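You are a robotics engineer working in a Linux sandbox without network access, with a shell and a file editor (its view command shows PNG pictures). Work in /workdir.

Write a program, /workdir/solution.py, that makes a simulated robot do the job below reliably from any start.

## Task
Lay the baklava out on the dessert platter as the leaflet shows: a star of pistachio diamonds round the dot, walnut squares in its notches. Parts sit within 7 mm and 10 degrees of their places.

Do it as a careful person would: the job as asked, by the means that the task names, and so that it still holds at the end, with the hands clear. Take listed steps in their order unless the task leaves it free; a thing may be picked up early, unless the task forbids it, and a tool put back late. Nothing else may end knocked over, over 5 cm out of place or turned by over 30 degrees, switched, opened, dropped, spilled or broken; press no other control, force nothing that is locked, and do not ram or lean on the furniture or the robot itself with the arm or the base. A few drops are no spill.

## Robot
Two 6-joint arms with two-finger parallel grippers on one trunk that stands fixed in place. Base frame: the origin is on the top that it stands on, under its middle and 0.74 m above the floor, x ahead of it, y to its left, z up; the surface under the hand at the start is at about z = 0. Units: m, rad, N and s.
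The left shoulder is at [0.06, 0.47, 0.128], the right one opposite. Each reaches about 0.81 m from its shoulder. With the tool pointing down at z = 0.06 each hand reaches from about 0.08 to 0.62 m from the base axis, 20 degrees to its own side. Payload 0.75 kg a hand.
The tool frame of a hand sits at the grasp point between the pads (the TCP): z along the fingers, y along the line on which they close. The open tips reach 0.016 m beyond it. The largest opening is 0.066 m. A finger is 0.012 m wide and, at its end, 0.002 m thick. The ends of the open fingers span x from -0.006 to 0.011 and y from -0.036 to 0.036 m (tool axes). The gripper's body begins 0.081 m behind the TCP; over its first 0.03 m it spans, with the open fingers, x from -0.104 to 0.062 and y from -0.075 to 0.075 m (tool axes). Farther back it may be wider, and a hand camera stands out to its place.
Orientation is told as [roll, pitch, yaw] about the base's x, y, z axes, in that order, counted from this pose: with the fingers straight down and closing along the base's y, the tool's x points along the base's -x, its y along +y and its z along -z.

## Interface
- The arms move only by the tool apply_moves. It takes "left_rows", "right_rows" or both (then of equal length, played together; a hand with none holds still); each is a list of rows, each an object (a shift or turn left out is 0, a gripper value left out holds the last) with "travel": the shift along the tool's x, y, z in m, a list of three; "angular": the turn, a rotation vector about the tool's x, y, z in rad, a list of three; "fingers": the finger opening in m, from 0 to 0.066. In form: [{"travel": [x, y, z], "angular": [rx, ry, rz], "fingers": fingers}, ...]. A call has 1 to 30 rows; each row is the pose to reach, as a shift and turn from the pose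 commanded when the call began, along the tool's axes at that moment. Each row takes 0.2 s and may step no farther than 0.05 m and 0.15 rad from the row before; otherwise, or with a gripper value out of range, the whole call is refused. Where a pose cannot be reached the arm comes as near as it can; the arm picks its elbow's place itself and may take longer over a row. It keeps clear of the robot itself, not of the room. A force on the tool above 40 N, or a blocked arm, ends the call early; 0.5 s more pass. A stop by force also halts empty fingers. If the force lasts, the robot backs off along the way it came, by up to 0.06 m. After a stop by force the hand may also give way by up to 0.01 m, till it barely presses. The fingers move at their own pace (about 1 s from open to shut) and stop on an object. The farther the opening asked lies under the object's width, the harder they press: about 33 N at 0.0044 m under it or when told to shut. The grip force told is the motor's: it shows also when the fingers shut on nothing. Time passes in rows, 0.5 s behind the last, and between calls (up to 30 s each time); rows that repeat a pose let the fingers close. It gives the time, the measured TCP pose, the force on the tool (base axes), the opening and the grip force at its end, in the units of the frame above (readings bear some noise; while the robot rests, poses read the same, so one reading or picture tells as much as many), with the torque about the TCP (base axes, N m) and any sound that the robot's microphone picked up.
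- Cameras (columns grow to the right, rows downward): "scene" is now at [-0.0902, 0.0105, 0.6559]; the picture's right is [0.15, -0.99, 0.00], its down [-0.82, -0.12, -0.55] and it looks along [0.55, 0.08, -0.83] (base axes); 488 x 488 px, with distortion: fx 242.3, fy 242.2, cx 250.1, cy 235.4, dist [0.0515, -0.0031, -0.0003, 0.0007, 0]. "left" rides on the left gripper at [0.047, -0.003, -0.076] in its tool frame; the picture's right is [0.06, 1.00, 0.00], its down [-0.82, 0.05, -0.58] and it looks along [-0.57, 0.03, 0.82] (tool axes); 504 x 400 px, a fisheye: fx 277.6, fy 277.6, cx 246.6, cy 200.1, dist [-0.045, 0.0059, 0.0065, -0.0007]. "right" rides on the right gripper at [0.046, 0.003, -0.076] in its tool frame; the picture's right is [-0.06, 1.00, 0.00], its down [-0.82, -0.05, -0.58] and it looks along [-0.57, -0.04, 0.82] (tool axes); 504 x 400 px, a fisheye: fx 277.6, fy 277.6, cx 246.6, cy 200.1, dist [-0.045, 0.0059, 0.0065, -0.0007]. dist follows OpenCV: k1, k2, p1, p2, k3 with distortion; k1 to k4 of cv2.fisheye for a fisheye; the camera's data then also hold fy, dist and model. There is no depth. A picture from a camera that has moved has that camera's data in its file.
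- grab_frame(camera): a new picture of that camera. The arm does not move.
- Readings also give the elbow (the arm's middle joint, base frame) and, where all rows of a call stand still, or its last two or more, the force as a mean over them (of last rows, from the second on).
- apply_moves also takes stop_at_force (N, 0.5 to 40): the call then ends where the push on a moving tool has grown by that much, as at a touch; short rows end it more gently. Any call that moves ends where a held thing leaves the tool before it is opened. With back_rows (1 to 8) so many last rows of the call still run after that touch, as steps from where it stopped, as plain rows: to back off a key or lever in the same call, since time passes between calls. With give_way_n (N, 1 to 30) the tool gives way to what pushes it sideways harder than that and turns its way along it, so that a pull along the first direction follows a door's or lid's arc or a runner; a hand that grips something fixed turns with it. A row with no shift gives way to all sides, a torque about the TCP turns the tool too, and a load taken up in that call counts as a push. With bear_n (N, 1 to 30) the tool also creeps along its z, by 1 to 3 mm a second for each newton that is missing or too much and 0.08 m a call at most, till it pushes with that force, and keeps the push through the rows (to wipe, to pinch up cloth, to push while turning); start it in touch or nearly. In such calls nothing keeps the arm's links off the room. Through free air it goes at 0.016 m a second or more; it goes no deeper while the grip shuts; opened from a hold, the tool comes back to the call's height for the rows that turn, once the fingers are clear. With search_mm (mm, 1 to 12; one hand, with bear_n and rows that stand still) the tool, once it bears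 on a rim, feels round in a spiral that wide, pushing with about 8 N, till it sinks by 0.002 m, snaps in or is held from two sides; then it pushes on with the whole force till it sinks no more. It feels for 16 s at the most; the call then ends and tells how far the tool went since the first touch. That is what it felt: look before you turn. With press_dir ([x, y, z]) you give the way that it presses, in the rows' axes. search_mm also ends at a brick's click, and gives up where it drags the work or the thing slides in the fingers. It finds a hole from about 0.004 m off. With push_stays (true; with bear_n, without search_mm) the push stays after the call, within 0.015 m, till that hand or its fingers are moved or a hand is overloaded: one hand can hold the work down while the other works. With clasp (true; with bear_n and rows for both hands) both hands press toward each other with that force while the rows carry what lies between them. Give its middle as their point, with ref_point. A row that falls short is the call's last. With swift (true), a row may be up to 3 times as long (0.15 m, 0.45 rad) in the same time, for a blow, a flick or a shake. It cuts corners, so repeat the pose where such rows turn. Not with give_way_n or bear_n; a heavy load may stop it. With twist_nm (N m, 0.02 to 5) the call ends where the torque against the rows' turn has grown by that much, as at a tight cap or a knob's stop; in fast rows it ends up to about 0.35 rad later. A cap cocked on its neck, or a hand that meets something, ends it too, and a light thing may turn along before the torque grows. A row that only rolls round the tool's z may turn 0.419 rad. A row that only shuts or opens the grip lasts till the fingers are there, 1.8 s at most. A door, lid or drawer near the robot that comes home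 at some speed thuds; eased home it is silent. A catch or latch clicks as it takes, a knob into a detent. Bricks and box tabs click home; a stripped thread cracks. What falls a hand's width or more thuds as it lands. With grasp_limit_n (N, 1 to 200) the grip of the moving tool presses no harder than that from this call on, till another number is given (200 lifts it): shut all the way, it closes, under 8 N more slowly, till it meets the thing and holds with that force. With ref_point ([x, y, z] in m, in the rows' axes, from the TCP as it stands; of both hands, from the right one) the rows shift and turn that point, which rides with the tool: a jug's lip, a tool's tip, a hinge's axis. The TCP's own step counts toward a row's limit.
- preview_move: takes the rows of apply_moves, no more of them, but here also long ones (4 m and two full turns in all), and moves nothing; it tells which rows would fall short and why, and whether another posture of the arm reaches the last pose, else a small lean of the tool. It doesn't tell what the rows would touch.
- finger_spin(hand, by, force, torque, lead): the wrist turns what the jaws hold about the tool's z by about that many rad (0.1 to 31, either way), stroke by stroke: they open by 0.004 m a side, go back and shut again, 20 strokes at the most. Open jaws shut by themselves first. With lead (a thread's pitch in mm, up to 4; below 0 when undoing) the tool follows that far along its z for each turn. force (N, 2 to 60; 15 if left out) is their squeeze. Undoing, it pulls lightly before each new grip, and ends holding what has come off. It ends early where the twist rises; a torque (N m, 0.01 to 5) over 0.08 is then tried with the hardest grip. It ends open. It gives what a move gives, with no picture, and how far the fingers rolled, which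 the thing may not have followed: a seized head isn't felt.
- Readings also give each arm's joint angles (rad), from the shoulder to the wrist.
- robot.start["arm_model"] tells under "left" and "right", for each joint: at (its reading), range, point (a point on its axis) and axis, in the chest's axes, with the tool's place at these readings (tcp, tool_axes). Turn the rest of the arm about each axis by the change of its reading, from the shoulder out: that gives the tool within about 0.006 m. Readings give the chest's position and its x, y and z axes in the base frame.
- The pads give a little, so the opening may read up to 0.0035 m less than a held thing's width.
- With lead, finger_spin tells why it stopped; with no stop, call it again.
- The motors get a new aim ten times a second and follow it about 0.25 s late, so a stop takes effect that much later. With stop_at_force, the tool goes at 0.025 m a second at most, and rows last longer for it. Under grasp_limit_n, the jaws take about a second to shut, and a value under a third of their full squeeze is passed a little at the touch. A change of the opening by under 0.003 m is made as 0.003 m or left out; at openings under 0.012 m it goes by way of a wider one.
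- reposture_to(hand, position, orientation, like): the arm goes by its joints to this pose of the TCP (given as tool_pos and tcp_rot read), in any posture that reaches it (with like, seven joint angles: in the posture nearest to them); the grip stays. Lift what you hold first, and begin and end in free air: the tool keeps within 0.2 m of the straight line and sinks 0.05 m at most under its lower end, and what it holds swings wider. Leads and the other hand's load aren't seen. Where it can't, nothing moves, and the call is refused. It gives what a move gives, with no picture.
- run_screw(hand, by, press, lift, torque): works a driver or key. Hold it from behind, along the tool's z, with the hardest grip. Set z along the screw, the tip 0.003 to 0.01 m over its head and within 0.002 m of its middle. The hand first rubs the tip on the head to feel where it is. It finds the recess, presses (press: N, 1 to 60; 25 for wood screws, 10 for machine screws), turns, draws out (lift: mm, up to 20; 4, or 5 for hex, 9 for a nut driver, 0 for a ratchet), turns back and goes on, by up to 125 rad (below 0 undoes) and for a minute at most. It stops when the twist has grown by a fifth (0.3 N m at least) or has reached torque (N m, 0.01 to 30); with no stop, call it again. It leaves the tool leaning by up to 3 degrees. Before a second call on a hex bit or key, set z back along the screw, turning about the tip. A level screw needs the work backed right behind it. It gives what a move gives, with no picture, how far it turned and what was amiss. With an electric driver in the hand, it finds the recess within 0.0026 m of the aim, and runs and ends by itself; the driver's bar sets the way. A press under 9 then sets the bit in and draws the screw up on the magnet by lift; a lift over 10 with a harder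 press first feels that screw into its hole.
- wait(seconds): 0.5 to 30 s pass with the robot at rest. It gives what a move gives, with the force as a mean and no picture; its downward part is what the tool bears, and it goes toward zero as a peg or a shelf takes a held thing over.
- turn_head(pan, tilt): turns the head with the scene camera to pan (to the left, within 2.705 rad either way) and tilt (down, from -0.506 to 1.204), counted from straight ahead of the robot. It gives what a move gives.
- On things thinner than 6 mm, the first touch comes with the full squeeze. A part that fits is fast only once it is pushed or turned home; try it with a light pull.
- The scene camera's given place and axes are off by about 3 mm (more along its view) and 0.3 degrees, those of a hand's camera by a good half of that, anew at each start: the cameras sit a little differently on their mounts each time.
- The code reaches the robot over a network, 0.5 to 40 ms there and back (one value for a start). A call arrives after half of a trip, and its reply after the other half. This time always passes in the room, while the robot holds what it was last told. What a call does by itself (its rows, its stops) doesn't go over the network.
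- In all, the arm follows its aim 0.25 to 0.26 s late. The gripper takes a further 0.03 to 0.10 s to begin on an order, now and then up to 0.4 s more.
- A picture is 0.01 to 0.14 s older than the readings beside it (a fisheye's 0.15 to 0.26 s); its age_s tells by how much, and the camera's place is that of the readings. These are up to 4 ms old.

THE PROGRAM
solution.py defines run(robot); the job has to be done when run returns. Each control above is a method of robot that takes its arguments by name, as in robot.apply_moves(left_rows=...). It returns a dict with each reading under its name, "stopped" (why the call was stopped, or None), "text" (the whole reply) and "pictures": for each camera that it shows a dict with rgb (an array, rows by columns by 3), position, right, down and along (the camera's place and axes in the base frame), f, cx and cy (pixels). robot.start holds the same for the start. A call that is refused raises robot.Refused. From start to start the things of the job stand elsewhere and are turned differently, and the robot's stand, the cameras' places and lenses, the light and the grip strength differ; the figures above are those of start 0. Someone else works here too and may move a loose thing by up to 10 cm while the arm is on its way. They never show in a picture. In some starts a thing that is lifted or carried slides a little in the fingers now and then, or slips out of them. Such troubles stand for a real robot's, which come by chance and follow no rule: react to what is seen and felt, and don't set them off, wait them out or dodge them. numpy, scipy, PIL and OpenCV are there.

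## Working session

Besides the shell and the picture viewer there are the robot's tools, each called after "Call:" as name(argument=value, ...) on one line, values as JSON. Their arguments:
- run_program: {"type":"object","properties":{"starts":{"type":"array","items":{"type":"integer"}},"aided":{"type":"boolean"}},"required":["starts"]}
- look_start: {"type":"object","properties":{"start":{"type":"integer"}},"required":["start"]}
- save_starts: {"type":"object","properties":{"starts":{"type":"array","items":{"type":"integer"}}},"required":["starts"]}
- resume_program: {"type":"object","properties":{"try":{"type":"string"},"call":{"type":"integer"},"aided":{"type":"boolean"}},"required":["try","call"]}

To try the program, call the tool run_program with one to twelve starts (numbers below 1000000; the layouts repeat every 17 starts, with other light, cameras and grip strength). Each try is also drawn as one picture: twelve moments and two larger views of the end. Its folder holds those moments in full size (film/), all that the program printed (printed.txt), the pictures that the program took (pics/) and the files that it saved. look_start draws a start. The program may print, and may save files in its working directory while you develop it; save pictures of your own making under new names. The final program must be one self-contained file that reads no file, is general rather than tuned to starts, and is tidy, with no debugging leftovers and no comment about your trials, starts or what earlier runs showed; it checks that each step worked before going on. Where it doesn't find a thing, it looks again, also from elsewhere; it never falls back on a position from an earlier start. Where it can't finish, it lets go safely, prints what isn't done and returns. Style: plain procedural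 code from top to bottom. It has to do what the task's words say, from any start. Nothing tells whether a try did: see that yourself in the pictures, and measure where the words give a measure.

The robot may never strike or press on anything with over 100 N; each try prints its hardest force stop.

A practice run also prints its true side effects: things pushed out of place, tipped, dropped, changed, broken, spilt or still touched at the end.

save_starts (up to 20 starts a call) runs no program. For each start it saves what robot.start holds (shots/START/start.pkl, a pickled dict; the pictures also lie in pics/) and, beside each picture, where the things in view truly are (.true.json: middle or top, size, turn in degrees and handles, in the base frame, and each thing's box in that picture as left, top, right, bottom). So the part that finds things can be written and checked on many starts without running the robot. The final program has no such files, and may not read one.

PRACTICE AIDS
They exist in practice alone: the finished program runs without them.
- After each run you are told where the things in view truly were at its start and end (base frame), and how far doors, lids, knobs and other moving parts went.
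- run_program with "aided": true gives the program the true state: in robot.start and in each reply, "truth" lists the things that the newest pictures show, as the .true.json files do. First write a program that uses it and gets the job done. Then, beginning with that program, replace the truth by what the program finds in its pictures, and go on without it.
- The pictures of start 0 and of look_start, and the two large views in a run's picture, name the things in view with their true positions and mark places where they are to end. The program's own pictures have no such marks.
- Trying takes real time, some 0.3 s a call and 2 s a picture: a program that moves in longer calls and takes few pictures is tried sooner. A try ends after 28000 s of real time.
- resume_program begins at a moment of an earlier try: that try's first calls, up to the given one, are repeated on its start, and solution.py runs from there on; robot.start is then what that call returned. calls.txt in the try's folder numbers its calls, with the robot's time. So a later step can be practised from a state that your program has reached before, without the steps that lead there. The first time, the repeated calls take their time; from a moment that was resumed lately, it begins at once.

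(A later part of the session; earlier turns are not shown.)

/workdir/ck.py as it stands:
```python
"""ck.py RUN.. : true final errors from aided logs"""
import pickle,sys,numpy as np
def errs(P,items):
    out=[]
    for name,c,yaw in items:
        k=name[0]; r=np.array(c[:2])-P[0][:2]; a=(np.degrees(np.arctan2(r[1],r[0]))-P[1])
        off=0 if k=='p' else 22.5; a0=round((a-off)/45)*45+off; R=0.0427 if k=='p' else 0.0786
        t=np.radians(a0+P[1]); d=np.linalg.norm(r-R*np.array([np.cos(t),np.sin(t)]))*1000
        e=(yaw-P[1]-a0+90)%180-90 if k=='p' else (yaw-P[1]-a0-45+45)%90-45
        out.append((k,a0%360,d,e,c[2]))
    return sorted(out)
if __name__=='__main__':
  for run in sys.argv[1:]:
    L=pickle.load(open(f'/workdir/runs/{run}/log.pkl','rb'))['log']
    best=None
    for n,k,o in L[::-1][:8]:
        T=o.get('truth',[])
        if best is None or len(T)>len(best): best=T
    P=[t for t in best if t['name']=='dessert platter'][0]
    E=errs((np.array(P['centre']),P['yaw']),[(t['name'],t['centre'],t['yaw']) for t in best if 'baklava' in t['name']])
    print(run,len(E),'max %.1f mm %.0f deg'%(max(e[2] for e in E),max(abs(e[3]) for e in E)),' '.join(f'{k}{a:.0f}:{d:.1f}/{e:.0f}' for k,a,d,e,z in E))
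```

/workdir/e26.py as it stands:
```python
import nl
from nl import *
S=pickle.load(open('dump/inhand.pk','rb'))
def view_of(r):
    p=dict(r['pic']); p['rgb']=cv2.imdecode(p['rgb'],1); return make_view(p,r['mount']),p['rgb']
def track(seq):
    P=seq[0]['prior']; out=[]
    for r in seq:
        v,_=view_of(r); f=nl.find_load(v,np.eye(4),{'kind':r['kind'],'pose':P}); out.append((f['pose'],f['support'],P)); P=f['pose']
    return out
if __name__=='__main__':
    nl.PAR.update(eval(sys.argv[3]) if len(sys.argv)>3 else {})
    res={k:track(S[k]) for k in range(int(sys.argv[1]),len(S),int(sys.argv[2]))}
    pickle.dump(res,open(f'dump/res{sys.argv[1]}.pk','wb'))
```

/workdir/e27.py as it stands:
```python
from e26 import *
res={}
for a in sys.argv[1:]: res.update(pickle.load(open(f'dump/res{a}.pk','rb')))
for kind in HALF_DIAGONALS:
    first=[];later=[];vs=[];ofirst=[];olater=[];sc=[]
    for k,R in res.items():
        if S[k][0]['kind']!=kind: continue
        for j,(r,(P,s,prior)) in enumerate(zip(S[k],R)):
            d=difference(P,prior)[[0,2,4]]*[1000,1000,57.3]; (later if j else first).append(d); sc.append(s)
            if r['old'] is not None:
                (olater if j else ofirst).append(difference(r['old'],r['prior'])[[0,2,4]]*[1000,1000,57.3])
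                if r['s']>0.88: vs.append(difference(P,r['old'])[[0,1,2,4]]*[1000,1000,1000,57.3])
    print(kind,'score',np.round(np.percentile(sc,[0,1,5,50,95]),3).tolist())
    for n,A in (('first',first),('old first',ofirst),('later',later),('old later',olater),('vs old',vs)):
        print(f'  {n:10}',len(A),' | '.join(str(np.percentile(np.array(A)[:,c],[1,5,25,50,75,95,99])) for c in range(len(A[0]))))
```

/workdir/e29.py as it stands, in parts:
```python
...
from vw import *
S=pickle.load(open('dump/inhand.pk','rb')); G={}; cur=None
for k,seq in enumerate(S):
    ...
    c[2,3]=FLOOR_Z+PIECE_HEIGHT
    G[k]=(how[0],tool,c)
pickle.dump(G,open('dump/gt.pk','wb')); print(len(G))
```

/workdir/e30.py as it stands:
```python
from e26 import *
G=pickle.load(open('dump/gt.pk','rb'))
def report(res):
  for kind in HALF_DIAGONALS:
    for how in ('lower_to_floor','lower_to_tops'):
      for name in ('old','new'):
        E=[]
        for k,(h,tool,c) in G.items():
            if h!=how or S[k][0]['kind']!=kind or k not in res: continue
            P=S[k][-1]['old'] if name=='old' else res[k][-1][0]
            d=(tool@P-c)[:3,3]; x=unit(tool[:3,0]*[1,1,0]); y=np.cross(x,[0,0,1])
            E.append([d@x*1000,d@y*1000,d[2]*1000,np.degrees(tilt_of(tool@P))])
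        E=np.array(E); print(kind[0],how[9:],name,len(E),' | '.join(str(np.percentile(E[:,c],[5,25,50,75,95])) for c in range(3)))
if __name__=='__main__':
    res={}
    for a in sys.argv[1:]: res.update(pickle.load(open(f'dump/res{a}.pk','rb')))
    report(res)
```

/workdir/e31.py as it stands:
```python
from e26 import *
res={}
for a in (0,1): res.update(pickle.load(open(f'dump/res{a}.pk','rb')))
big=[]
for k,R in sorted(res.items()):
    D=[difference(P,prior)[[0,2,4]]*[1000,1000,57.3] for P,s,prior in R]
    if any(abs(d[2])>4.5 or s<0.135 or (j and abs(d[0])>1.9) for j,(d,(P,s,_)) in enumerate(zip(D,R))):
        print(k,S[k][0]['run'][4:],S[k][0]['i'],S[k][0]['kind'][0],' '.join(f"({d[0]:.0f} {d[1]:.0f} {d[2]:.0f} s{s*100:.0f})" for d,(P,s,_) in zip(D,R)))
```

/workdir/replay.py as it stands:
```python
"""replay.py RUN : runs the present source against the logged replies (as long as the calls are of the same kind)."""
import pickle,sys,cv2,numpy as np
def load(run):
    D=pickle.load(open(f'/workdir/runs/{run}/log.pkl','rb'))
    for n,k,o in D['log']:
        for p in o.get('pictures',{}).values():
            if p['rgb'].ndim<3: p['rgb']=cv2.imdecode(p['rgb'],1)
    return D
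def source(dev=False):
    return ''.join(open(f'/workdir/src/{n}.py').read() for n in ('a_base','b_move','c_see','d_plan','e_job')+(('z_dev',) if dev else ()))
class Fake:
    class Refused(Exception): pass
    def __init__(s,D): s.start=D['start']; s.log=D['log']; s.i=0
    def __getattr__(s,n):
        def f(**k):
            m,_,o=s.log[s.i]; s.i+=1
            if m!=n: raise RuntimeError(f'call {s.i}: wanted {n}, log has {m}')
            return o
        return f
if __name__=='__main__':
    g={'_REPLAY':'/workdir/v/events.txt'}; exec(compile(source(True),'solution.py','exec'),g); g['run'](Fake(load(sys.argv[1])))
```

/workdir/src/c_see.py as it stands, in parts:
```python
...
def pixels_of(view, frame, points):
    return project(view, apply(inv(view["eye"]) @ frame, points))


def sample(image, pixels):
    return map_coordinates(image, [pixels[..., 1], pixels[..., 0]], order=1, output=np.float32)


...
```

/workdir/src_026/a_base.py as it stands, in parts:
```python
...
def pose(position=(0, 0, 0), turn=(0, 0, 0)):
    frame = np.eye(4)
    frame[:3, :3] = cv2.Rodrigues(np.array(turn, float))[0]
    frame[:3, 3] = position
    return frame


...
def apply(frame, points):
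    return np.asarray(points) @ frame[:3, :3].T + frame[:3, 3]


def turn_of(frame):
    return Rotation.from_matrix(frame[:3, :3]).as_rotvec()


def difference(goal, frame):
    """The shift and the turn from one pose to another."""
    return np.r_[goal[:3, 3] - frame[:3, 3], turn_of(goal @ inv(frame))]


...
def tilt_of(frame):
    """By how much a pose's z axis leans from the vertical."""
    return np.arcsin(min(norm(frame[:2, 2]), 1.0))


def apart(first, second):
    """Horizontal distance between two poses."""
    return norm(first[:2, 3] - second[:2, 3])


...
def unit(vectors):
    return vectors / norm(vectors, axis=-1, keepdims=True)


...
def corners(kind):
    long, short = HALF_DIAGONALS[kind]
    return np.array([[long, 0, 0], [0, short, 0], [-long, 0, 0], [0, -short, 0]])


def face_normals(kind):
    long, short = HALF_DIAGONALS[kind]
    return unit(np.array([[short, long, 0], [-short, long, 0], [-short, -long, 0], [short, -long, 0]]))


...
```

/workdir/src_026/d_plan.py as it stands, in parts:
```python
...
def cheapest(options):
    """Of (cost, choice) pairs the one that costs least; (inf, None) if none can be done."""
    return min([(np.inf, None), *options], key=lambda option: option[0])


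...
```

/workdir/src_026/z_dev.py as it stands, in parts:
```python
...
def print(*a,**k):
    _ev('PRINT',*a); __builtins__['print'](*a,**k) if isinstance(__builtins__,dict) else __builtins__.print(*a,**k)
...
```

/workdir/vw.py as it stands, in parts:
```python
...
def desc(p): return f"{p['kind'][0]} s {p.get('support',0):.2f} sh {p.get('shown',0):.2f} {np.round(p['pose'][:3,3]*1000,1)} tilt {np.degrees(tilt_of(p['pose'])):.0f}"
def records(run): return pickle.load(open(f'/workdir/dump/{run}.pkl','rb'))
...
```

View /workdir/v/a.png

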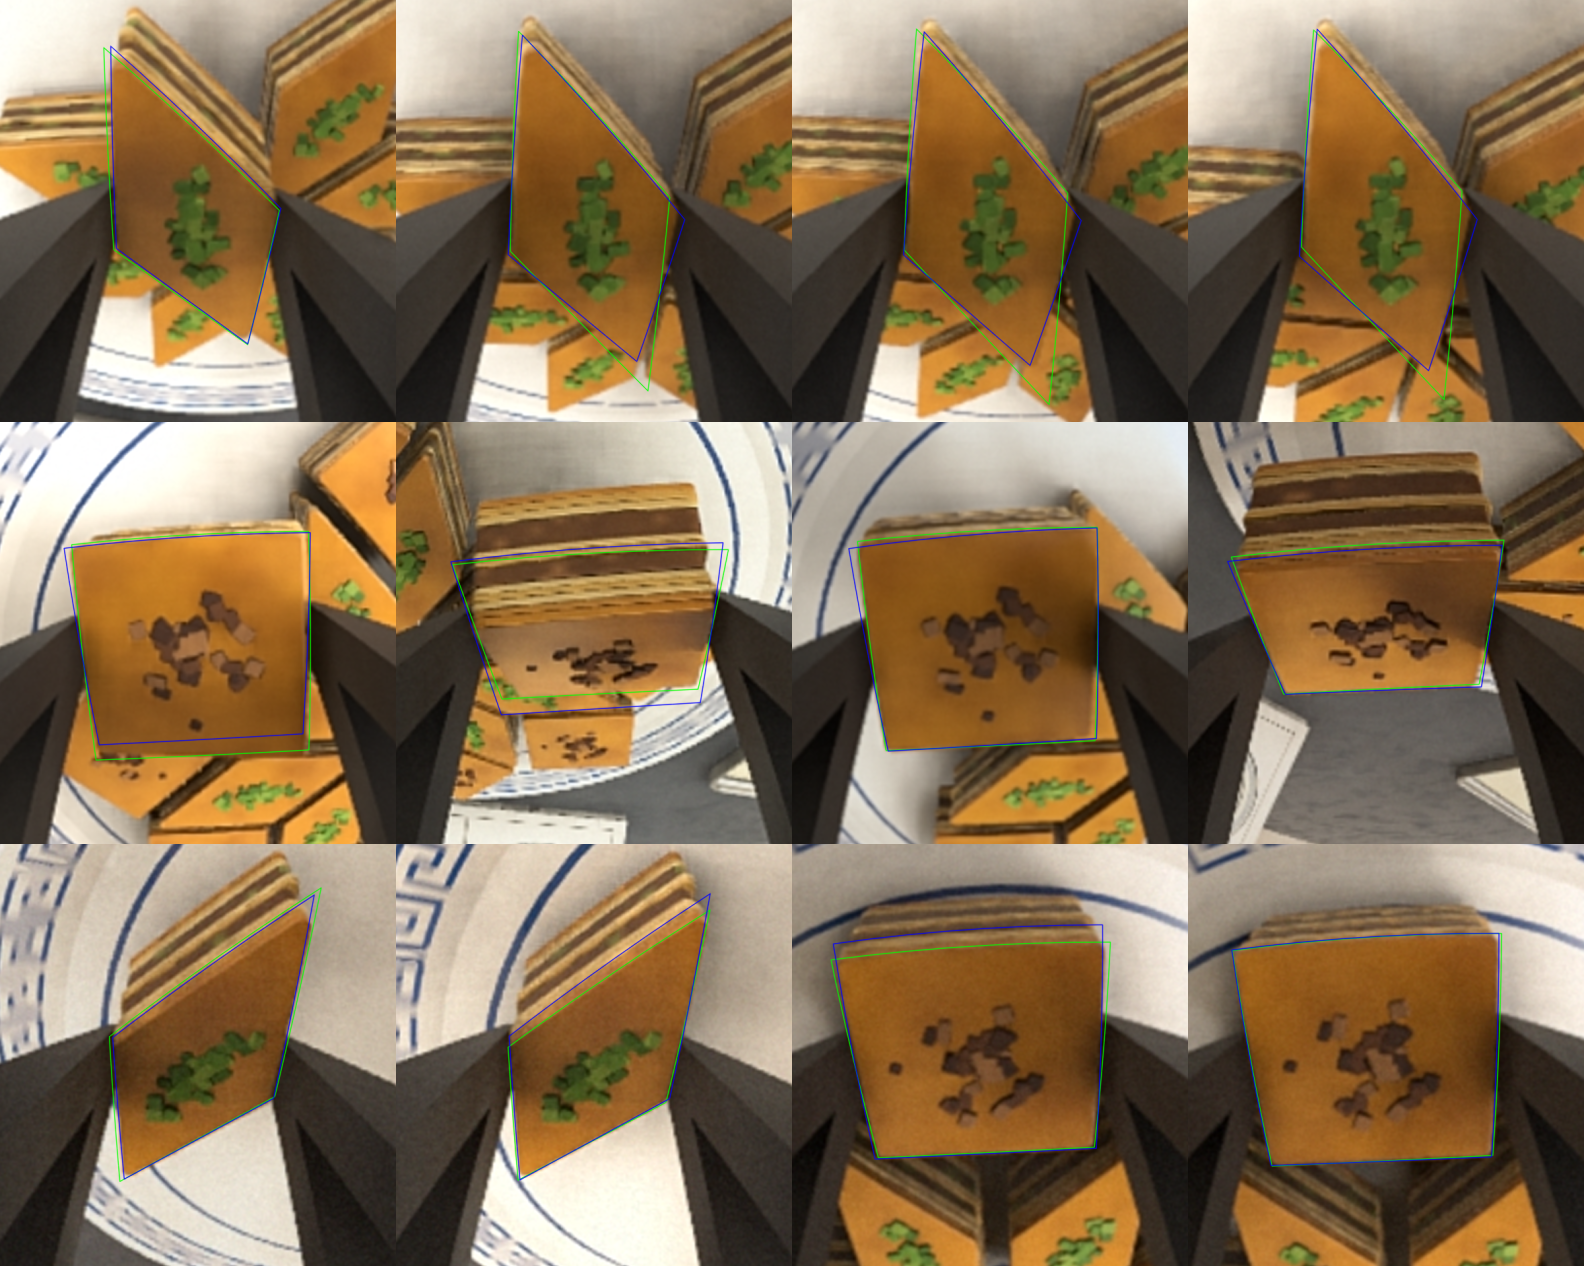

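```bash
cd /workdir; cat > nl.py <<'EOF'
from vw import *
from scipy.ndimage import gaussian_gradient_magnitude
PAR=dict(insets=(0.0003,0.002,0.0035),w=(1,-0.5,-0.5),pen=0.03,pens=0.3,sig=0.8,cap=0.12,wl=1.0)
def edge_points(kind):
    ends = corners(kind)
    shares = np.linspace(0.12, 0.88, 16)[:, None]
    return np.vstack([a + shares * (b - a) for a, b in zip(ends, np.roll(ends, -1, 0))]), np.repeat(face_normals(kind), 16, 0)
def find_load(view, tool, piece):
    rough = gaussian_gradient_magnitude(view['golden'], PAR['sig'])+PAR['wl']*gaussian_gradient_magnitude(view['light'], PAR['sig'])
    rough = np.sqrt(np.minimum(rough,PAR['cap']))
    points, normals = edge_points(piece["kind"])
    points = points - normals * np.array(PAR['insets'])[:, None, None]
    w=np.array(PAR['w'])
    prior=frame = inv(tool) @ piece["pose"]
    for step,n,ny in ((0.001,8,0),(0.0003,3,2)):
        shifts = np.mgrid[-n:n+1, -ny:ny+1, -n:n+1].reshape(3, -1).T * step
        options = []
        for swivel in np.arange(-n, n+1) * step * 100:
            turned = pose(frame[:3,3], (0, swivel, 0)) @ pose(-frame[:3,3]) @ frame
            scores = sample(rough, pixels_of(view, tool, apply(turned, points) + shifts[:, None, None])).mean(2) @ w
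            scores -= PAR['pen']*norm(turn_of(turned@inv(prior)))**0.5 + PAR['pens']*norm(turned[:3,3]+shifts-prior[:3,3],axis=1)
            options.append((-scores.max(), pose(shifts[scores.argmax()]) @ turned))
        score, frame = cheapest(options)
    return {"kind":piece['kind'],"pose":tool@frame,"support":-score}
EOF
cat > e33.py <<'EOF'
from e26 import *
for P in eval(sys.argv[1]):
    nl.PAR.update(P); print(P)
    for k in (562,670,688,566,568,275,406,412,630,639,166,356,697,58):
        R=track(S[k][:10]); D=[difference(P,prior)[[0,1,2,4]]*[1000,1000,1000,57.3] for P,s,prior in R]
        print('  ',k,' '.join(f"({d[0]:.0f} {d[1]:.1f} {d[2]:.0f} {d[3]:.0f} s{s*100:.0f})" for d,(P,s,_) in zip(D,R)).replace('-0 ','0 ').replace('-0.0','0').replace('0.0','0').replace('0 0 0 0 ',''))
EOF
python3 e33.py "[{},dict(insets=(0.0003,0.0015,0.0025,0.004),w=(1,-.4,-.4,-.4),wl=1.5)]"
```

```text
{}
   562 (0 0.3 -2 0 s16) (0 0.3 2 -21 s16) (1 0.3 -1 -10 s15) (-1 0 2 0 s17) (0 -0.3 1 0 s17) (s16)
   670 (-2 -0.3 1 -13 s19) (s20) (s19)
   688 (-9 0.6 7 17 s10) (-1 0 2 0 s12) (0 0 1 0 s12) (s14) (0 0 1 0 s13) (0 0 -1 0 s12) (s13) (s12)
   566 (-1 -0.3 2 -7 s22) (0 0.3 0 0 s21) (s19) (0 -0.3 0 0 s19)
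   568 (-1 -0.3 -1 0 s19) (1 0 0 -7 s20) (2 0 2 -27 s20) (0 0 1 -5 s22)
   275 (0 -0.3 0 -2 s19) (0 -0.3 0 0 s19) (1 0.3 0 -10 s19) (2 0 1 -23 s22) (s23) (s23) (s23) (s23) (0 0 -1 -6 s22) (s23)
   406 (2 0 -2 0 s19) (s18) (0 0 -1 0 s17) (-3 0 3 2 s20)
   412 (2 0 -1 0 s16) (s16) (s14) (-3 0 3 2 s19)
   630 (2 0 -3 0 s20) (s20) (s19) (-3 0 3 2 s21)
   639 (2 0 -3 0 s20) (s19) (-4 0 4 0 s21)
   166 (2 0.3 -3 0 s19) (-3 0 3 2 s21) (s22)
   356 (1 0 -1 0 s14) (-3 0 3 2 s14) (s15) (s16) (s15)
   697 (-2 0.3 0 0 s20) (3 -0.3 -3 0 s22) (s21) (s21) (s22)
   58 (-1 0 0 2 s19) (s19) (s19) (0 0 1 0 s19) (s19) (s19) (s19) (s20) (s19) (4 0 0 -6 s17)
{'insets': (0.0003, 0.0015, 0.0025, 0.004), 'w': (1, -0.4, -0.4, -0.4), 'wl': 1.5}
   562 (-1 0.3 -1 0 s14) (0 0.3 2 -23 s12) (1 0.3 -2 -10 s11) (-1 0 2 0 s13) (0 -0.3 1 0 s12) (s12)
   670 (-2 -0.3 1 -13 s15) (0 0.3 0 0 s15) (0 -0.3 1 0 s15)
   688 (-9 0.6 7 17 s5) (-1 0 2 0 s8) (0 0 1 0 s8) (s9) (0 0.3 1 0 s9) (0 -0.3 -1 0 s7) (s7) (s7)
   566 (-1 0 2 -7 s18) (s17) (s15) (s15)
   568 (-1 -0.3 0 0 s17) (0 0 1 -10 s17) (2 0 1 -25 s16) (0 0 0 -5 s18)
   275 (0 -0.3 0 -2 s16) (0 -0.3 0 0 s16) (1 0.3 0 -10 s16) (2 0 1 -23 s18) (s19) (1 0 0 -5 s19) (s20) (s20) (s19) (s19)
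   406 (-1 0.3 1 2 s15) (s16) (s16) (s16)
   412 (2 0.3 -1 0 s11) (0 0 -1 0 s12) (-4 0 4 2 s13) (s15)
   630 (-2 0.3 2 2 s18) (s18) (s18) (0 -0.3 0 0 s18)
   639 (1 0.3 -1 -2 s14) (-1 0 -1 5 s14) (-2 0 3 -4 s16)
   166 (1 0 -2 0 s15) (-3 0.3 3 2 s17) (s18)
   356 (-1 0 2 2 s11) (0 0 1 0 s12) (s12) (s13) (s12)
   697 (-2 0.3 1 0 s16) (2 -0.3 -2 -2 s17) (0 0 1 0 s18) (s17) (s17)
   58 (-1 0 1 2 s15) (s15) (s15) (s15) (s15) (s15) (s15) (s15) (s15) (4 0 0 -6 s12)
```

```bash
cd /workdir; export OMP_NUM_THREADS=1 OPENBLAS_NUM_THREADS=1; P="dict(insets=(0.0003,0.0015,0.0025,0.004),w=(1,-.4,-.4,-.4),wl=1.5)"; (python3 e26.py 0 2 "$P" > /dev/null &) ; cat > e34.py <<'EOF'
from vw import *
A=[];B=[];low=[]
for f in sorted(glob.glob('dump/0*.pkl')):
    run=f[5:-4]; prev=[]
    for r in records(run):
        if r['what']!='survey': continue
        for p in r['res']:
            new=not any(q['kind']==p['kind'] and apart(q['pose'],p['pose'])<0.002 for q in prev)
            (A if new else B).append((p['support']/p['shown'],p['shown'],p['kind']=='walnut'))
            if new and p['support']/p['shown']<0.8: low.append((run,r['i'],desc(p)))
        prev=prev[-40:]+r['res']
for n,X in (('new',A),('old',B)):
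    X=np.array(X)
    for w in (0,1): print(n,w,(X[:,2]==w).sum(),np.histogram(X[X[:,2]==w,0],[0,.7,.75,.8,.85,.9,.95,2])[0])
for l in low: print(*l)
EOF
python3 e34.py
```

```text
new 0 318 [  0   1   1   6   7  19 284]
new 1 337 [  0   4   6  12  16  30 269]
old 0 4532 [   0    8   53  112  169  465 3725]
old 1 1414 [   0    8   21   44   97  144 1100]
024_start17 451 w s 0.73 sh 0.92 [-72.3  27.   25.8] tilt 0
024_start19 329 w s 0.52 sh 0.70 [-31.3  72.5  25.8] tilt 0
024_start28 510 w s 0.52 sh 0.67 [-75.1  26.5  25.1] tilt 0
026_start35 240 w s 0.70 sh 1.00 [73.3 29.3 26. ] tilt 0
026_start35 329 w s 0.72 sh 0.94 [-72.2  27.5  25.9] tilt 0
026_start37 555 p s 0.75 sh 1.00 [-33.7 -25.5  25.4] tilt 0
026_start44 430 w s 0.80 sh 1.00 [27.6 71.9 25.4] tilt 0
026_start44 453 w s 0.64 sh 0.86 [ 70.8 -32.2  25.9] tilt 0
026_start50 408 w s 0.78 sh 1.00 [-32.   71.6  25.7] tilt 0
027_start53 327 w s 0.53 sh 0.70 [-31.1  72.2  25.7] tilt 0
027_start55 522 p s 0.72 sh 1.00 [-29.2  31.7  26.2] tilt 0
027_start55 522 w s 0.70 sh 1.00 [-71.1  33.3  26.1] tilt 0
```

```bash
cd /workdir; grep -h -E " examine " runs/02[4-7]_*/events.txt | cut -c1-100 | head -50; export OMP_NUM_THREADS=1 OPENBLAS_NUM_THREADS=1; P="dict(insets=(0.0003,0.0015,0.0025,0.004),w=(1,-.4,-.4,-.4),wl=1.5)"; python3 e26.py 1 2 "$P"; python3 e27.py 0 1 | grep -v "  old"; python3 e30.py 0 1 | grep new; python3 e31.py | grep -v " s[0-9])" | wc -l
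```

```text
403 examine at [384.3, -292.9] walnut s 1.00 [384.0, -293.8, 27.9] tilt 1
167 examine at [303.1, -9.4] pistachio s 0.97 [303.6, -8.7, 33.7] tilt 3
223 examine at [305.0, 25.3] walnut s 1.00 [306.9, 24.9, 32.5] tilt 2
377 examine at [365.7, -246.9] walnut s 1.00 [363.7, -243.4, 26.6] tilt 1
503 examine at [229.1, -283.2] walnut s 0.73 [224.3, -279.2, 30.2] tilt 3
516 examine at [229.2, -283.7] walnut s 1.00 [224.6, -279.2, 26.4] tilt 1
527 examine at [229.4, -283.3] walnut s 0.73 [224.4, -282.0, 33.5] tilt 3
538 examine at [229.5, -283.2] walnut s 0.72 [224.1, -279.3, 30.9] tilt 3
549 examine at [229.9, -283.3] walnut s 0.73 [224.4, -278.5, 26.9] tilt 1
560 examine at [229.1, -283.6] walnut s 0.75 [224.2, -280.7, 34.1] tilt 6
571 examine at [229.7, -283.1] walnut s 0.70 [224.6, -278.8, 30.1] tilt 3
584 examine at [228.9, -282.2] walnut s 1.00 [225.4, -279.1, 26.4] tilt 2
595 examine at [229.0, -282.8] walnut s 0.72 [224.4, -279.1, 30.6] tilt 4
606 examine at [229.5, -283.4] walnut s 0.84 [224.3, -280.8, 32.4] tilt 2
26 examine at [181.3, 152.1] None
79 examine at [246.8, 154.6] pistachio s 1.00 [240.5, 148.3, 28.2] tilt 11
284 examine at [422.5, -172.3] None
124 examine at [318.8, -63.3] pistachio s 0.98 [319.4, -63.9, 34.0] tilt 7
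422 examine at [268.7, -356.0] walnut s 1.00 [270.5, -356.4, 28.4] tilt 2
246 examine at [280.1, -233.8] walnut s 1.00 [280.1, -233.5, 28.1] tilt 3
334 examine at [286.8, -169.0] walnut s 1.00 [291.5, -162.9, 36.7] tilt 15
160 examine at [488.1, 488.2] None
503 examine at [225.4, -278.3] walnut s 1.00 [222.8, -275.5, 29.2] tilt 3
26 examine at [177.3, 153.7] pistachio s 0.94 [166.6, 146.2, 33.6] tilt 6
430 examine at [358.5, -179.3] walnut s 1.00 [358.8, -179.9, 34.2] tilt 2
372 examine at [359.4, -31.5] walnut s 1.00 [365.2, -24.1, 33.2] tilt 7
438 examine at [359.2, -31.8] walnut s 0.98 [365.1, -24.1, 32.7] tilt 4
440 examine at [399.7, -325.8] walnut s 1.00 [403.6, -328.6, 35.5] tilt 15
243 examine at [237.1, -206.5] walnut s 0.95 [237.2, -207.3, 29.6] tilt 3
165 examine at [240.0, 425.2] None
45 examine at [267.9, 328.6] None
306 examine at [459.5, -280.0] walnut s 1.00 [473.7, -281.2, 27.3] tilt 3
118 examine at [244.9, 154.2] pistachio s 1.00 [240.2, 147.9, 26.0] tilt 7
457 examine at [382.3, -303.5] walnut s 0.98 [387.7, -305.4, 33.6] tilt 16
201 examine at [432.0, -300.0] None
210 examine at [258.0, 292.0] pistachio s 1.00 [251.9, 295.4, 32.8] tilt 19
107 examine at [425.4, 207.9] None
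489 examine at [290.7, -206.4] walnut s 0.95 [292.5, -205.7, 39.9] tilt 15
401 examine at [354.5, -122.7] walnut s 0.97 [358.5, -121.5, 35.2] tilt 4
332 examine at [280.8, 36.7] walnut s 0.98 [274.0, 42.1, 41.2] tilt 20
pistachio score [0.098, 0.119, 0.14, 0.175, 0.2]
  first      351 [-2.7 -2.  -1.  -0.3  0.3  1.3  2. ] | [-2.6 -1.7 -0.7  0.3  1.   2.6  3.5] | [-4.  -1.7 -0.   0.   0.   1.7  1.7]
  later      873 [-0.8 -0.3  0.   0.   0.   0.4  0.9] | [-1.3 -0.6 -0.3  0.   0.3  0.6  2.2] | [-1.7 -0.  -0.   0.   0.   0.   1.7]
  vs old     1016 [-2.3 -1.8 -0.7 -0.1  0.4  0.8  1.2] | [-0.3 -0.2 -0.1  0.   0.1  0.2  0.3] | [-1.6 -1.1 -0.4  0.1  0.8  1.9  2.7] | [-3.5 -1.7 -0.6 -0.1  0.5  2.2  3.5]
walnut score [0.05, 0.107, 0.123, 0.159, 0.19]
  first      360 [-3.3 -2.4 -1.3 -0.6  0.   1.   1.7] | [-2.1 -1.4 -0.4  0.3  1.3  4.6  6.5] | [-5.7 -3.4 -1.7 -0.   0.   1.7  1.7]
  later      1098 [-0.9 -0.3  0.   0.   0.   0.3  1. ] | [-1.1 -0.6  0.   0.   0.3  0.9  1. ] | [-5.7 -1.7 -0.   0.   0.   0.   1.7]
  vs old     410 [-2.8 -2.3 -1.3 -0.5 -0.1  0.3  0.5] | [-0.3 -0.2 -0.1  0.   0.1  0.3  0.3] | [-0.6 -0.3  0.2  0.6  1.1  1.7  2.3] | [-1.6 -1.  -0.1  1.2  2.4  4.5  7.2]
p floor new 193 [-2.6 -1.3 -0.9 -0.6  0.2] | [-0.6 -0.1  0.1  0.4  0.7] | [-2.  -1.3 -0.8 -0.2  0.7]
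p tops new 141 [-2.4 -1.4 -0.8 -0.1  0.9] | [-1.3 -0.3  0.3  0.6  1.3] | [ 6.3  8.7  9.5 10.7 12.6]
w floor new 62 [-2.9 -1.9 -1.4 -1.  -0.5] | [-0.8 -0.5 -0.3 -0.   0.6] | [-1.6 -1.  -0.5  0.   0.9]
w tops new 283 [-4.3 -3.  -2.2 -1.5 -0.6] | [-0.7 -0.2  0.1  0.5  1.2] | [ 5.1  8.   9.3 10.3 11.8]
123
```

```bash
cd /workdir; sed -i 's/G\[k\]=(how\[0\],tool,c)/G[k]=(how[0],tool,c); G2[k]=plat/; s/G={}; cur=None/G={}; G2={}; cur=None/' e29.py; echo "pickle.dump(G2,open('dump/gt2.pk','wb'))" >> e29.py; python3 e29.py; cat > e35.py <<'EOF'
from e26 import *
G=pickle.load(open('dump/gt.pk','rb')); G2=pickle.load(open('dump/gt2.pk','rb')); res={}
for a in (0,1): res.update(pickle.load(open(f'dump/res{a}.pk','rb')))
import collections
T=collections.defaultdict(list)
for k,(h,tool,c) in G.items():
    x=unit(tool[:3,0]*[1,1,0]); y=np.cross(x,[0,0,1]); to=unit((G2[k]-c)[:3,3]*[1,1,0])
    R=res[k]; sw=abs(difference(R[-1][0],R[0][0])[4])>0.02; lean=np.degrees(tilt_of(R[0][2]))
    e=lambda P:(tool@P-c)[:3,3]*1000
    T[S[k][0]['kind'][0],h[9:],'star at %+d'%np.sign(to@x),'swivel' if sw else 'calm','lean' if lean>4 else 'up'].append([e(R[-1][0])@x,e(S[k][-1]['old'])@x,e(R[-1][0])@y*np.sign(to@y)])
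for k,v in sorted(T.items()):
    v=np.array(v)
    if len(v)>4: print(*k,len(v),'new',np.percentile(v[:,0],[10,50,90]),'old',np.percentile(v[:,1],[10,50,90]),'y to star',np.percentile(v[:,2],[10,50,90]))
EOF
python3 e35.py
```

```text
679
p floor star at +1 calm lean 21 new [-1.9 -0.8 -0.3] old [-1.6  0.   0.8] y to star [-0.4  0.2  0.7]
p floor star at +1 calm up 31 new [-1.3 -0.8  0.2] old [-1.3 -0.7  0. ] y to star [-0.3  0.1  0.7]
p floor star at -1 calm lean 23 new [-2.9 -1.8 -0.4] old [-0.4  0.1  1. ] y to star [-0.3  0.   0.4]
p floor star at -1 calm up 96 new [-1.3 -0.9 -0.4] old [-1.3 -0.7  0.3] y to star [-0.6  0.1  0.5]
p floor star at -1 swivel lean 13 new [-2.7 -1.5  0.2] old [-0.1  0.8  1.2] y to star [-0.3 -0.1  0.3]
p floor star at -1 swivel up 6 new [-1.6 -1.1 -0.1] old [-2.  -1.1 -0.4] y to star [-0.7  0.1  0.3]
p tops star at +1 calm lean 13 new [-2.5 -1.   1.5] old [-1.6 -0.4  1.2] y to star [-1.  -0.2  0.2]
p tops star at +1 calm up 42 new [-1.7 -0.5  0.6] old [-1.3 -0.3  0.2] y to star [-0.7  0.1  0.8]
p tops star at +1 swivel lean 6 new [-1.8  0.1  0.7] old [-2.1 -0.3  0.8] y to star [-1.3 -0.5  0.2]
p tops star at -1 calm lean 12 new [-2.4 -1.1  0.4] old [-1.   0.1  0.8] y to star [-1.5 -0.5  0.1]
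p tops star at -1 calm up 62 new [-2.  -1.1  0.1] old [-1.6 -0.5 -0. ] y to star [-0.9 -0.3  0.6]
w floor star at +1 calm up 6 new [-1.  -0.6 -0.2] old [-0.2  0.   0.2] y to star [0.1 0.2 0.7]
w floor star at -1 calm lean 6 new [-3.4 -2.8 -2.4] old [-0.9 -0.6 -0.3] y to star [-0.4  0.   0.6]
w floor star at -1 calm up 31 new [-2.2 -1.7 -1. ] old [-2.2 -1.3 -0.4] y to star [-0.5  0.1  0.6]
w floor star at -1 swivel lean 8 new [-2.  -1.2 -0.8] old [-1.6 -1.1 -0.6] y to star [-0.8 -0.6 -0.2]
w floor star at -1 swivel up 9 new [-1.4 -1.3 -0.8] old [-1.5 -1.1 -0.5] y to star [-0.1  0.3  0.6]
w tops star at +1 calm lean 36 new [-4.8 -2.5 -0.4] old [-3.  -1.3  0. ] y to star [-0.9 -0.2  0.4]
w tops star at +1 calm up 41 new [-3.5 -2.  -1.3] old [-3.1 -1.2 -0.3] y to star [-1.3 -0.2  0.4]
w tops star at +1 swivel lean 19 new [-3.6 -2.4 -1.1] old [-2.7 -1.3 -0.5] y to star [-0.8 -0.2  0.5]
w tops star at +1 swivel up 9 new [-2.1 -1.3 -0.8] old [-1.8 -1.2 -0.6] y to star [-0.9  0.1  0.6]
w tops star at -1 calm lean 39 new [-5.1 -3.1 -1.1] old [-2.2 -1.1 -0.3] y to star [-0.6 -0.2  0.2]
w tops star at -1 calm up 98 new [-3.  -2.  -1.1] old [-2.1 -1.1  0.1] y to star [-0.9 -0.2  0.4]
w tops star at -1 swivel lean 12 new [-4.2 -2.7 -2. ] old [-2.3 -1.4 -0.3] y to star [-0.6 -0.1  0.2]
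w tops star at -1 swivel up 29 new [-3.  -2.1 -1.1] old [-2.2 -1.3  0. ] y to star [-0.6 -0.1  0.5]
```

```bash
cd /workdir; cat tm.py; ls *.txt t0* 2>/dev/null; ls runs/027_start55/pics | head -3; head -c 600 $(ls *.txt | head -1)
```

```text
"""tm.py FILE: lines 'start: platter x y yaw | diamonds x y yaw ... | squares x y yaw ...' (mm, deg)"""
import sys,numpy as np
from ck import errs
for line in open(sys.argv[1]):
    if not line.strip(): continue
    s,r=line.split(':'); P,D,W=[np.array(p.split(),float).reshape(-1,3) for p in r.split('|')]
    items=[('p',[x/1000,y/1000,0],a) for x,y,a in D]+[('w',[x/1000,y/1000,0],a) for x,y,a in W]
    E=errs((P[0]/1000,P[0,2]),items); k=max(E,key=lambda e:e[2])
    print(s,len(E),'distinct',len({(e[0],round(e[1])) for e in E}),'max %.1f mm (%s%.0f) %.0f deg'%(k[2],k[0],k[1],max(abs(e[3]) for e in E)),'mean %.1f'%np.mean([e[2] for e in E]))
000_left.json
000_left.png
000_right.jsonls: cannot access '*.txt': No such file or directory
```

```bash
cd /workdir; ls; ls v /tmp/*.txt 2>/dev/null | head -40; cat ck.py | head -30
```

```text
Q.pkl
__pycache__
build.sh
ck.py
d1.py
d2.py
d3.py
d4.py
d5.py
d6.py
d7.py
d8.py
d9.py
dist.py
dr.py
dump
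dump.py
e1.py
e10.py
e11.py
e12.py
e13.py
e14.py
e15.py
e16.py
e17.py
e2.py
e20.py
e21.py
e22.py
e23.py
e24.py
e25.py
e26.py
e27.py
e28.py
e29.py
e3.py
e30.py
e31.py
e32.py
e33.py
e34.py
e35.py
e4.py
e5.py
e6.py
e7.py
e8.py
e9.py
ed.py
edit1.py
edit2.py
ev.py
geo.py
kin.py
leaf.py
lib0.py
m1.py
m10.py
m11.py
m12.py
m2.py
m3.py
m4.py
m5.py
m6.py
m7.py
m8.py
m9.py
mkcal.py
mkset.py
mv.py
nl.py
p1.py
p2.py
p3.py
p4.py
p5.py
p6.py
p7.py
pics
probe.sh
replay.py
ringfit.py
rp2.py
rp3.py
runs
shots
show.py
sm.py
solution.py
src
src_007
src_008
src_014
src_023
src_024
src_026
start0
t1.py
t2.py
t3.py
t4.py
t5.py
t6.py
t7.py
t8.py
tm.py
tr.py
v
views.py
vw.py
x1.py
x2.py
x3.py
x4.py
x5.py
/tmp/l.txt

v:
V15.pkl
a.png
cal.pkl
events.txt
events_014_start0.txt
events_014_start1.txt
events_014_start16.txt
events_014_start3.txt
events_014_start5.txt
events_014_start8.txt
h0.png
h1.png
h2.png
leaf1.png
leaf2.png
moves_014_start0.pkl
moves_014_start1.pkl
moves_014_start16.pkl
moves_014_start3.pkl
moves_014_start5.pkl
moves_014_start8.pkl
o1.txt
o2.txt
sc0.png
sc1.png
sc2.png
set_007_start11.pkl
set_007_start15.pkl
set_007_start2.pkl
set_007_start5.pkl
set_008_start0.pkl
set_008_start1.pkl
set_008_start16.pkl
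set_008_start5.pkl
set_014_start5.pkl
set_017_start1.pkl
set_018_start1.pkl
"""ck.py RUN.. : true final errors from aided logs"""
import pickle,sys,numpy as np
def errs(P,items):
    out=[]
    for name,c,yaw in items:
        k=name[0]; r=np.array(c[:2])-P[0][:2]; a=(np.degrees(np.arctan2(r[1],r[0]))-P[1])
        off=0 if k=='p' else 22.5; a0=round((a-off)/45)*45+off; R=0.0427 if k=='p' else 0.0786
        t=np.radians(a0+P[1]); d=np.linalg.norm(r-R*np.array([np.cos(t),np.sin(t)]))*1000
        e=(yaw-P[1]-a0+90)%180-90 if k=='p' else (yaw-P[1]-a0-45+45)%90-45
        out.append((k,a0%360,d,e,c[2]))
    return sorted(out)
if __name__=='__main__':
  for run in sys.argv[1:]:
    L=pickle.load(open(f'/workdir/runs/{run}/log.pkl','rb'))['log']
    best=None
    for n,k,o in L[::-1][:8]:
        T=o.get('truth',[])
        if best is None or len(T)>len(best): best=T
    P=[t for t in best if t['name']=='dessert platter'][0]
    E=errs((np.array(P['centre']),P['yaw']),[(t['name'],t['centre'],t['yaw']) for t in best if 'baklava' in t['name']])
    print(run,len(E),'max %.1f mm %.0f deg'%(max(e[2] for e in E),max(abs(e[3]) for e in E)),' '.join(f'{k}{a:.0f}:{d:.1f}/{e:.0f}' for k,a,d,e,z in E))
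```

```bash
cd /workdir; python3 - <<'EOF'
s=open('nl.py').read()
s=s.replace("""    points = points - normals * np.array(PAR['insets'])[:, None, None]
""","""    facing = (((inv(piece['pose'])@view['eye'])[:3,3]-points)*normals).sum(1,keepdims=True)>0
    points = points - normals * (np.array(PAR['insets'])[:, None, None]+PAR['bevel']*facing)
""")
s=s.replace("PAR=dict(insets=(0.0003,0.002,0.0035),w=(1,-0.5,-0.5),pen=0.03,pens=0.3,sig=0.8,cap=0.12,wl=1.0)","PAR=dict(insets=(0.0003,0.0015,0.0025,0.004),w=(1,-.4,-.4,-.4),pen=0.03,pens=0.3,sig=0.8,cap=0.12,wl=1.5,bevel=0)")
open('nl.py','w').write(s)
EOF
cat > e36.py <<'EOF'
from e26 import *
import collections
G=pickle.load(open('dump/gt.pk','rb'))
for P in eval(sys.argv[1]):
    nl.PAR.update(P); print(P); T=collections.defaultdict(list)
    for k,(h,tool,c) in list(G.items())[::2]:
        r=S[k][-1]; prior=S[k][0]['prior']; f=nl.find_load(view_of(r)[0],np.eye(4),{'kind':r['kind'],'pose':prior})['pose']
        x=unit(tool[:3,0]*[1,1,0]); e=(tool@f-c)[:3,3]*1000; o=(tool@r['old']-c)[:3,3]*1000
        T[r['kind'][0],h[9:],'lean' if tilt_of(prior)>0.07 else 'up'].append([e@x,e[2]-o[2],np.degrees(difference(f,prior)[4]),o@x])
    for k,v in sorted(T.items()):
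        v=np.array(v); print('  ',*k,len(v),'x',np.percentile(v[:,0],[10,50,90]),'z-old',np.percentile(v[:,1],[10,50,90]),'pitch',np.percentile(v[:,2],[10,50,90]),'old x',np.percentile(v[:,3],[10,50,90]))
EOF
export OMP_NUM_THREADS=1 OPENBLAS_NUM_THREADS=1; python3 e36.py "[dict(bevel=0.0012)]" > v/o1.txt & python3 e36.py "[dict(bevel=0.0022,insets=(0.0001,0.0013,0.0023,0.0038))]" > v/o2.txt; wait; cat v/o1.txt v/o2.txt
```

```text
{'bevel': 0.0012}
   p floor lean 31 x [-0.7  0.3  1.6] z-old [-0.8  0.4  1.8] pitch [-4. -0.  0.] old x [-0.9  0.3  1.1]
   p floor up 65 x [0.2 0.8 1.6] z-old [0.  1.  2.3] pitch [-5.7 -3.4  0. ] old x [-1.7 -0.8  0.2]
   p tops lean 19 x [-0.6  0.6  1.9] z-old [-0.6  0.2  1.3] pitch [-6.1 -1.7 -0. ] old x [-1.5 -0.3  1. ]
   p tops up 51 x [-0.   0.8  1.8] z-old [0.2 0.9 1.7] pitch [-5.7 -3.4  0. ] old x [-1.3 -0.5  0.2]
   w floor lean 8 x [-3.  -1.5 -0.2] z-old [-1.2 -0.8  0. ] pitch [-13.9  -5.7  -1.2] old x [-1.3 -0.9 -0.3]
   w floor up 38 x [-1.1 -0.4  0.5] z-old [-0.6 -0.1  0.3] pitch [-8.  -5.7 -1.7] old x [-1.6 -1.1  0.2]
   w tops lean 48 x [-3.4 -1.9 -0.1] z-old [-0.9 -0.4  0.3] pitch [-4.4 -0.   0. ] old x [-2.4 -1.3  0. ]
   w tops up 80 x [-2.1 -1.   0. ] z-old [-0.8 -0.3  0.4] pitch [-5.7 -4.  -1.7] old x [-2.2 -1.3 -0.2]
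{'bevel': 0.0022, 'insets': (0.0001, 0.0013, 0.0023, 0.0038)}
   p floor lean 31 x [-0.6  0.7  1.6] z-old [-1.8 -0.7  0.4] pitch [-5.7 -4.  -0. ] old x [-0.9  0.3  1.1]
   p floor up 65 x [0.8 1.7 2.5] z-old [-0.8  0.1  1.1] pitch [-9.5 -5.7 -5.7] old x [-1.7 -0.8  0.2]
   p tops lean 19 x [-0.5  0.5  1.5] z-old [-1.8 -1.2 -0.5] pitch [-7.4 -4.   0. ] old x [-1.5 -0.3  1. ]
   p tops up 51 x [-0.8  1.6  2.5] z-old [-1.9 -0.2  0.7] pitch [-9.7 -5.7  0. ] old x [-1.3 -0.5  0.2]
   w floor lean 8 x [-3.3 -1.2  0.3] z-old [-1.8 -1.2 -0.9] pitch [-16.   -7.7  -2.4] old x [-1.3 -0.9 -0.3]
   w floor up 38 x [-0.5  0.2  1. ] z-old [-1.3 -0.5  0.1] pitch [-11.5  -7.4  -5.7] old x [-1.6 -1.1  0.2]
   w tops lean 48 x [-3.4 -1.6  0.2] z-old [-1.5 -0.9 -0. ] pitch [-8.5 -2.9  0. ] old x [-2.4 -1.3  0. ]
   w tops up 80 x [-1.8 -0.4  0.5] z-old [-1.4 -0.7 -0.2] pitch [-9.7 -6.6 -1.6] old x [-2.2 -1.3 -0.2]
```

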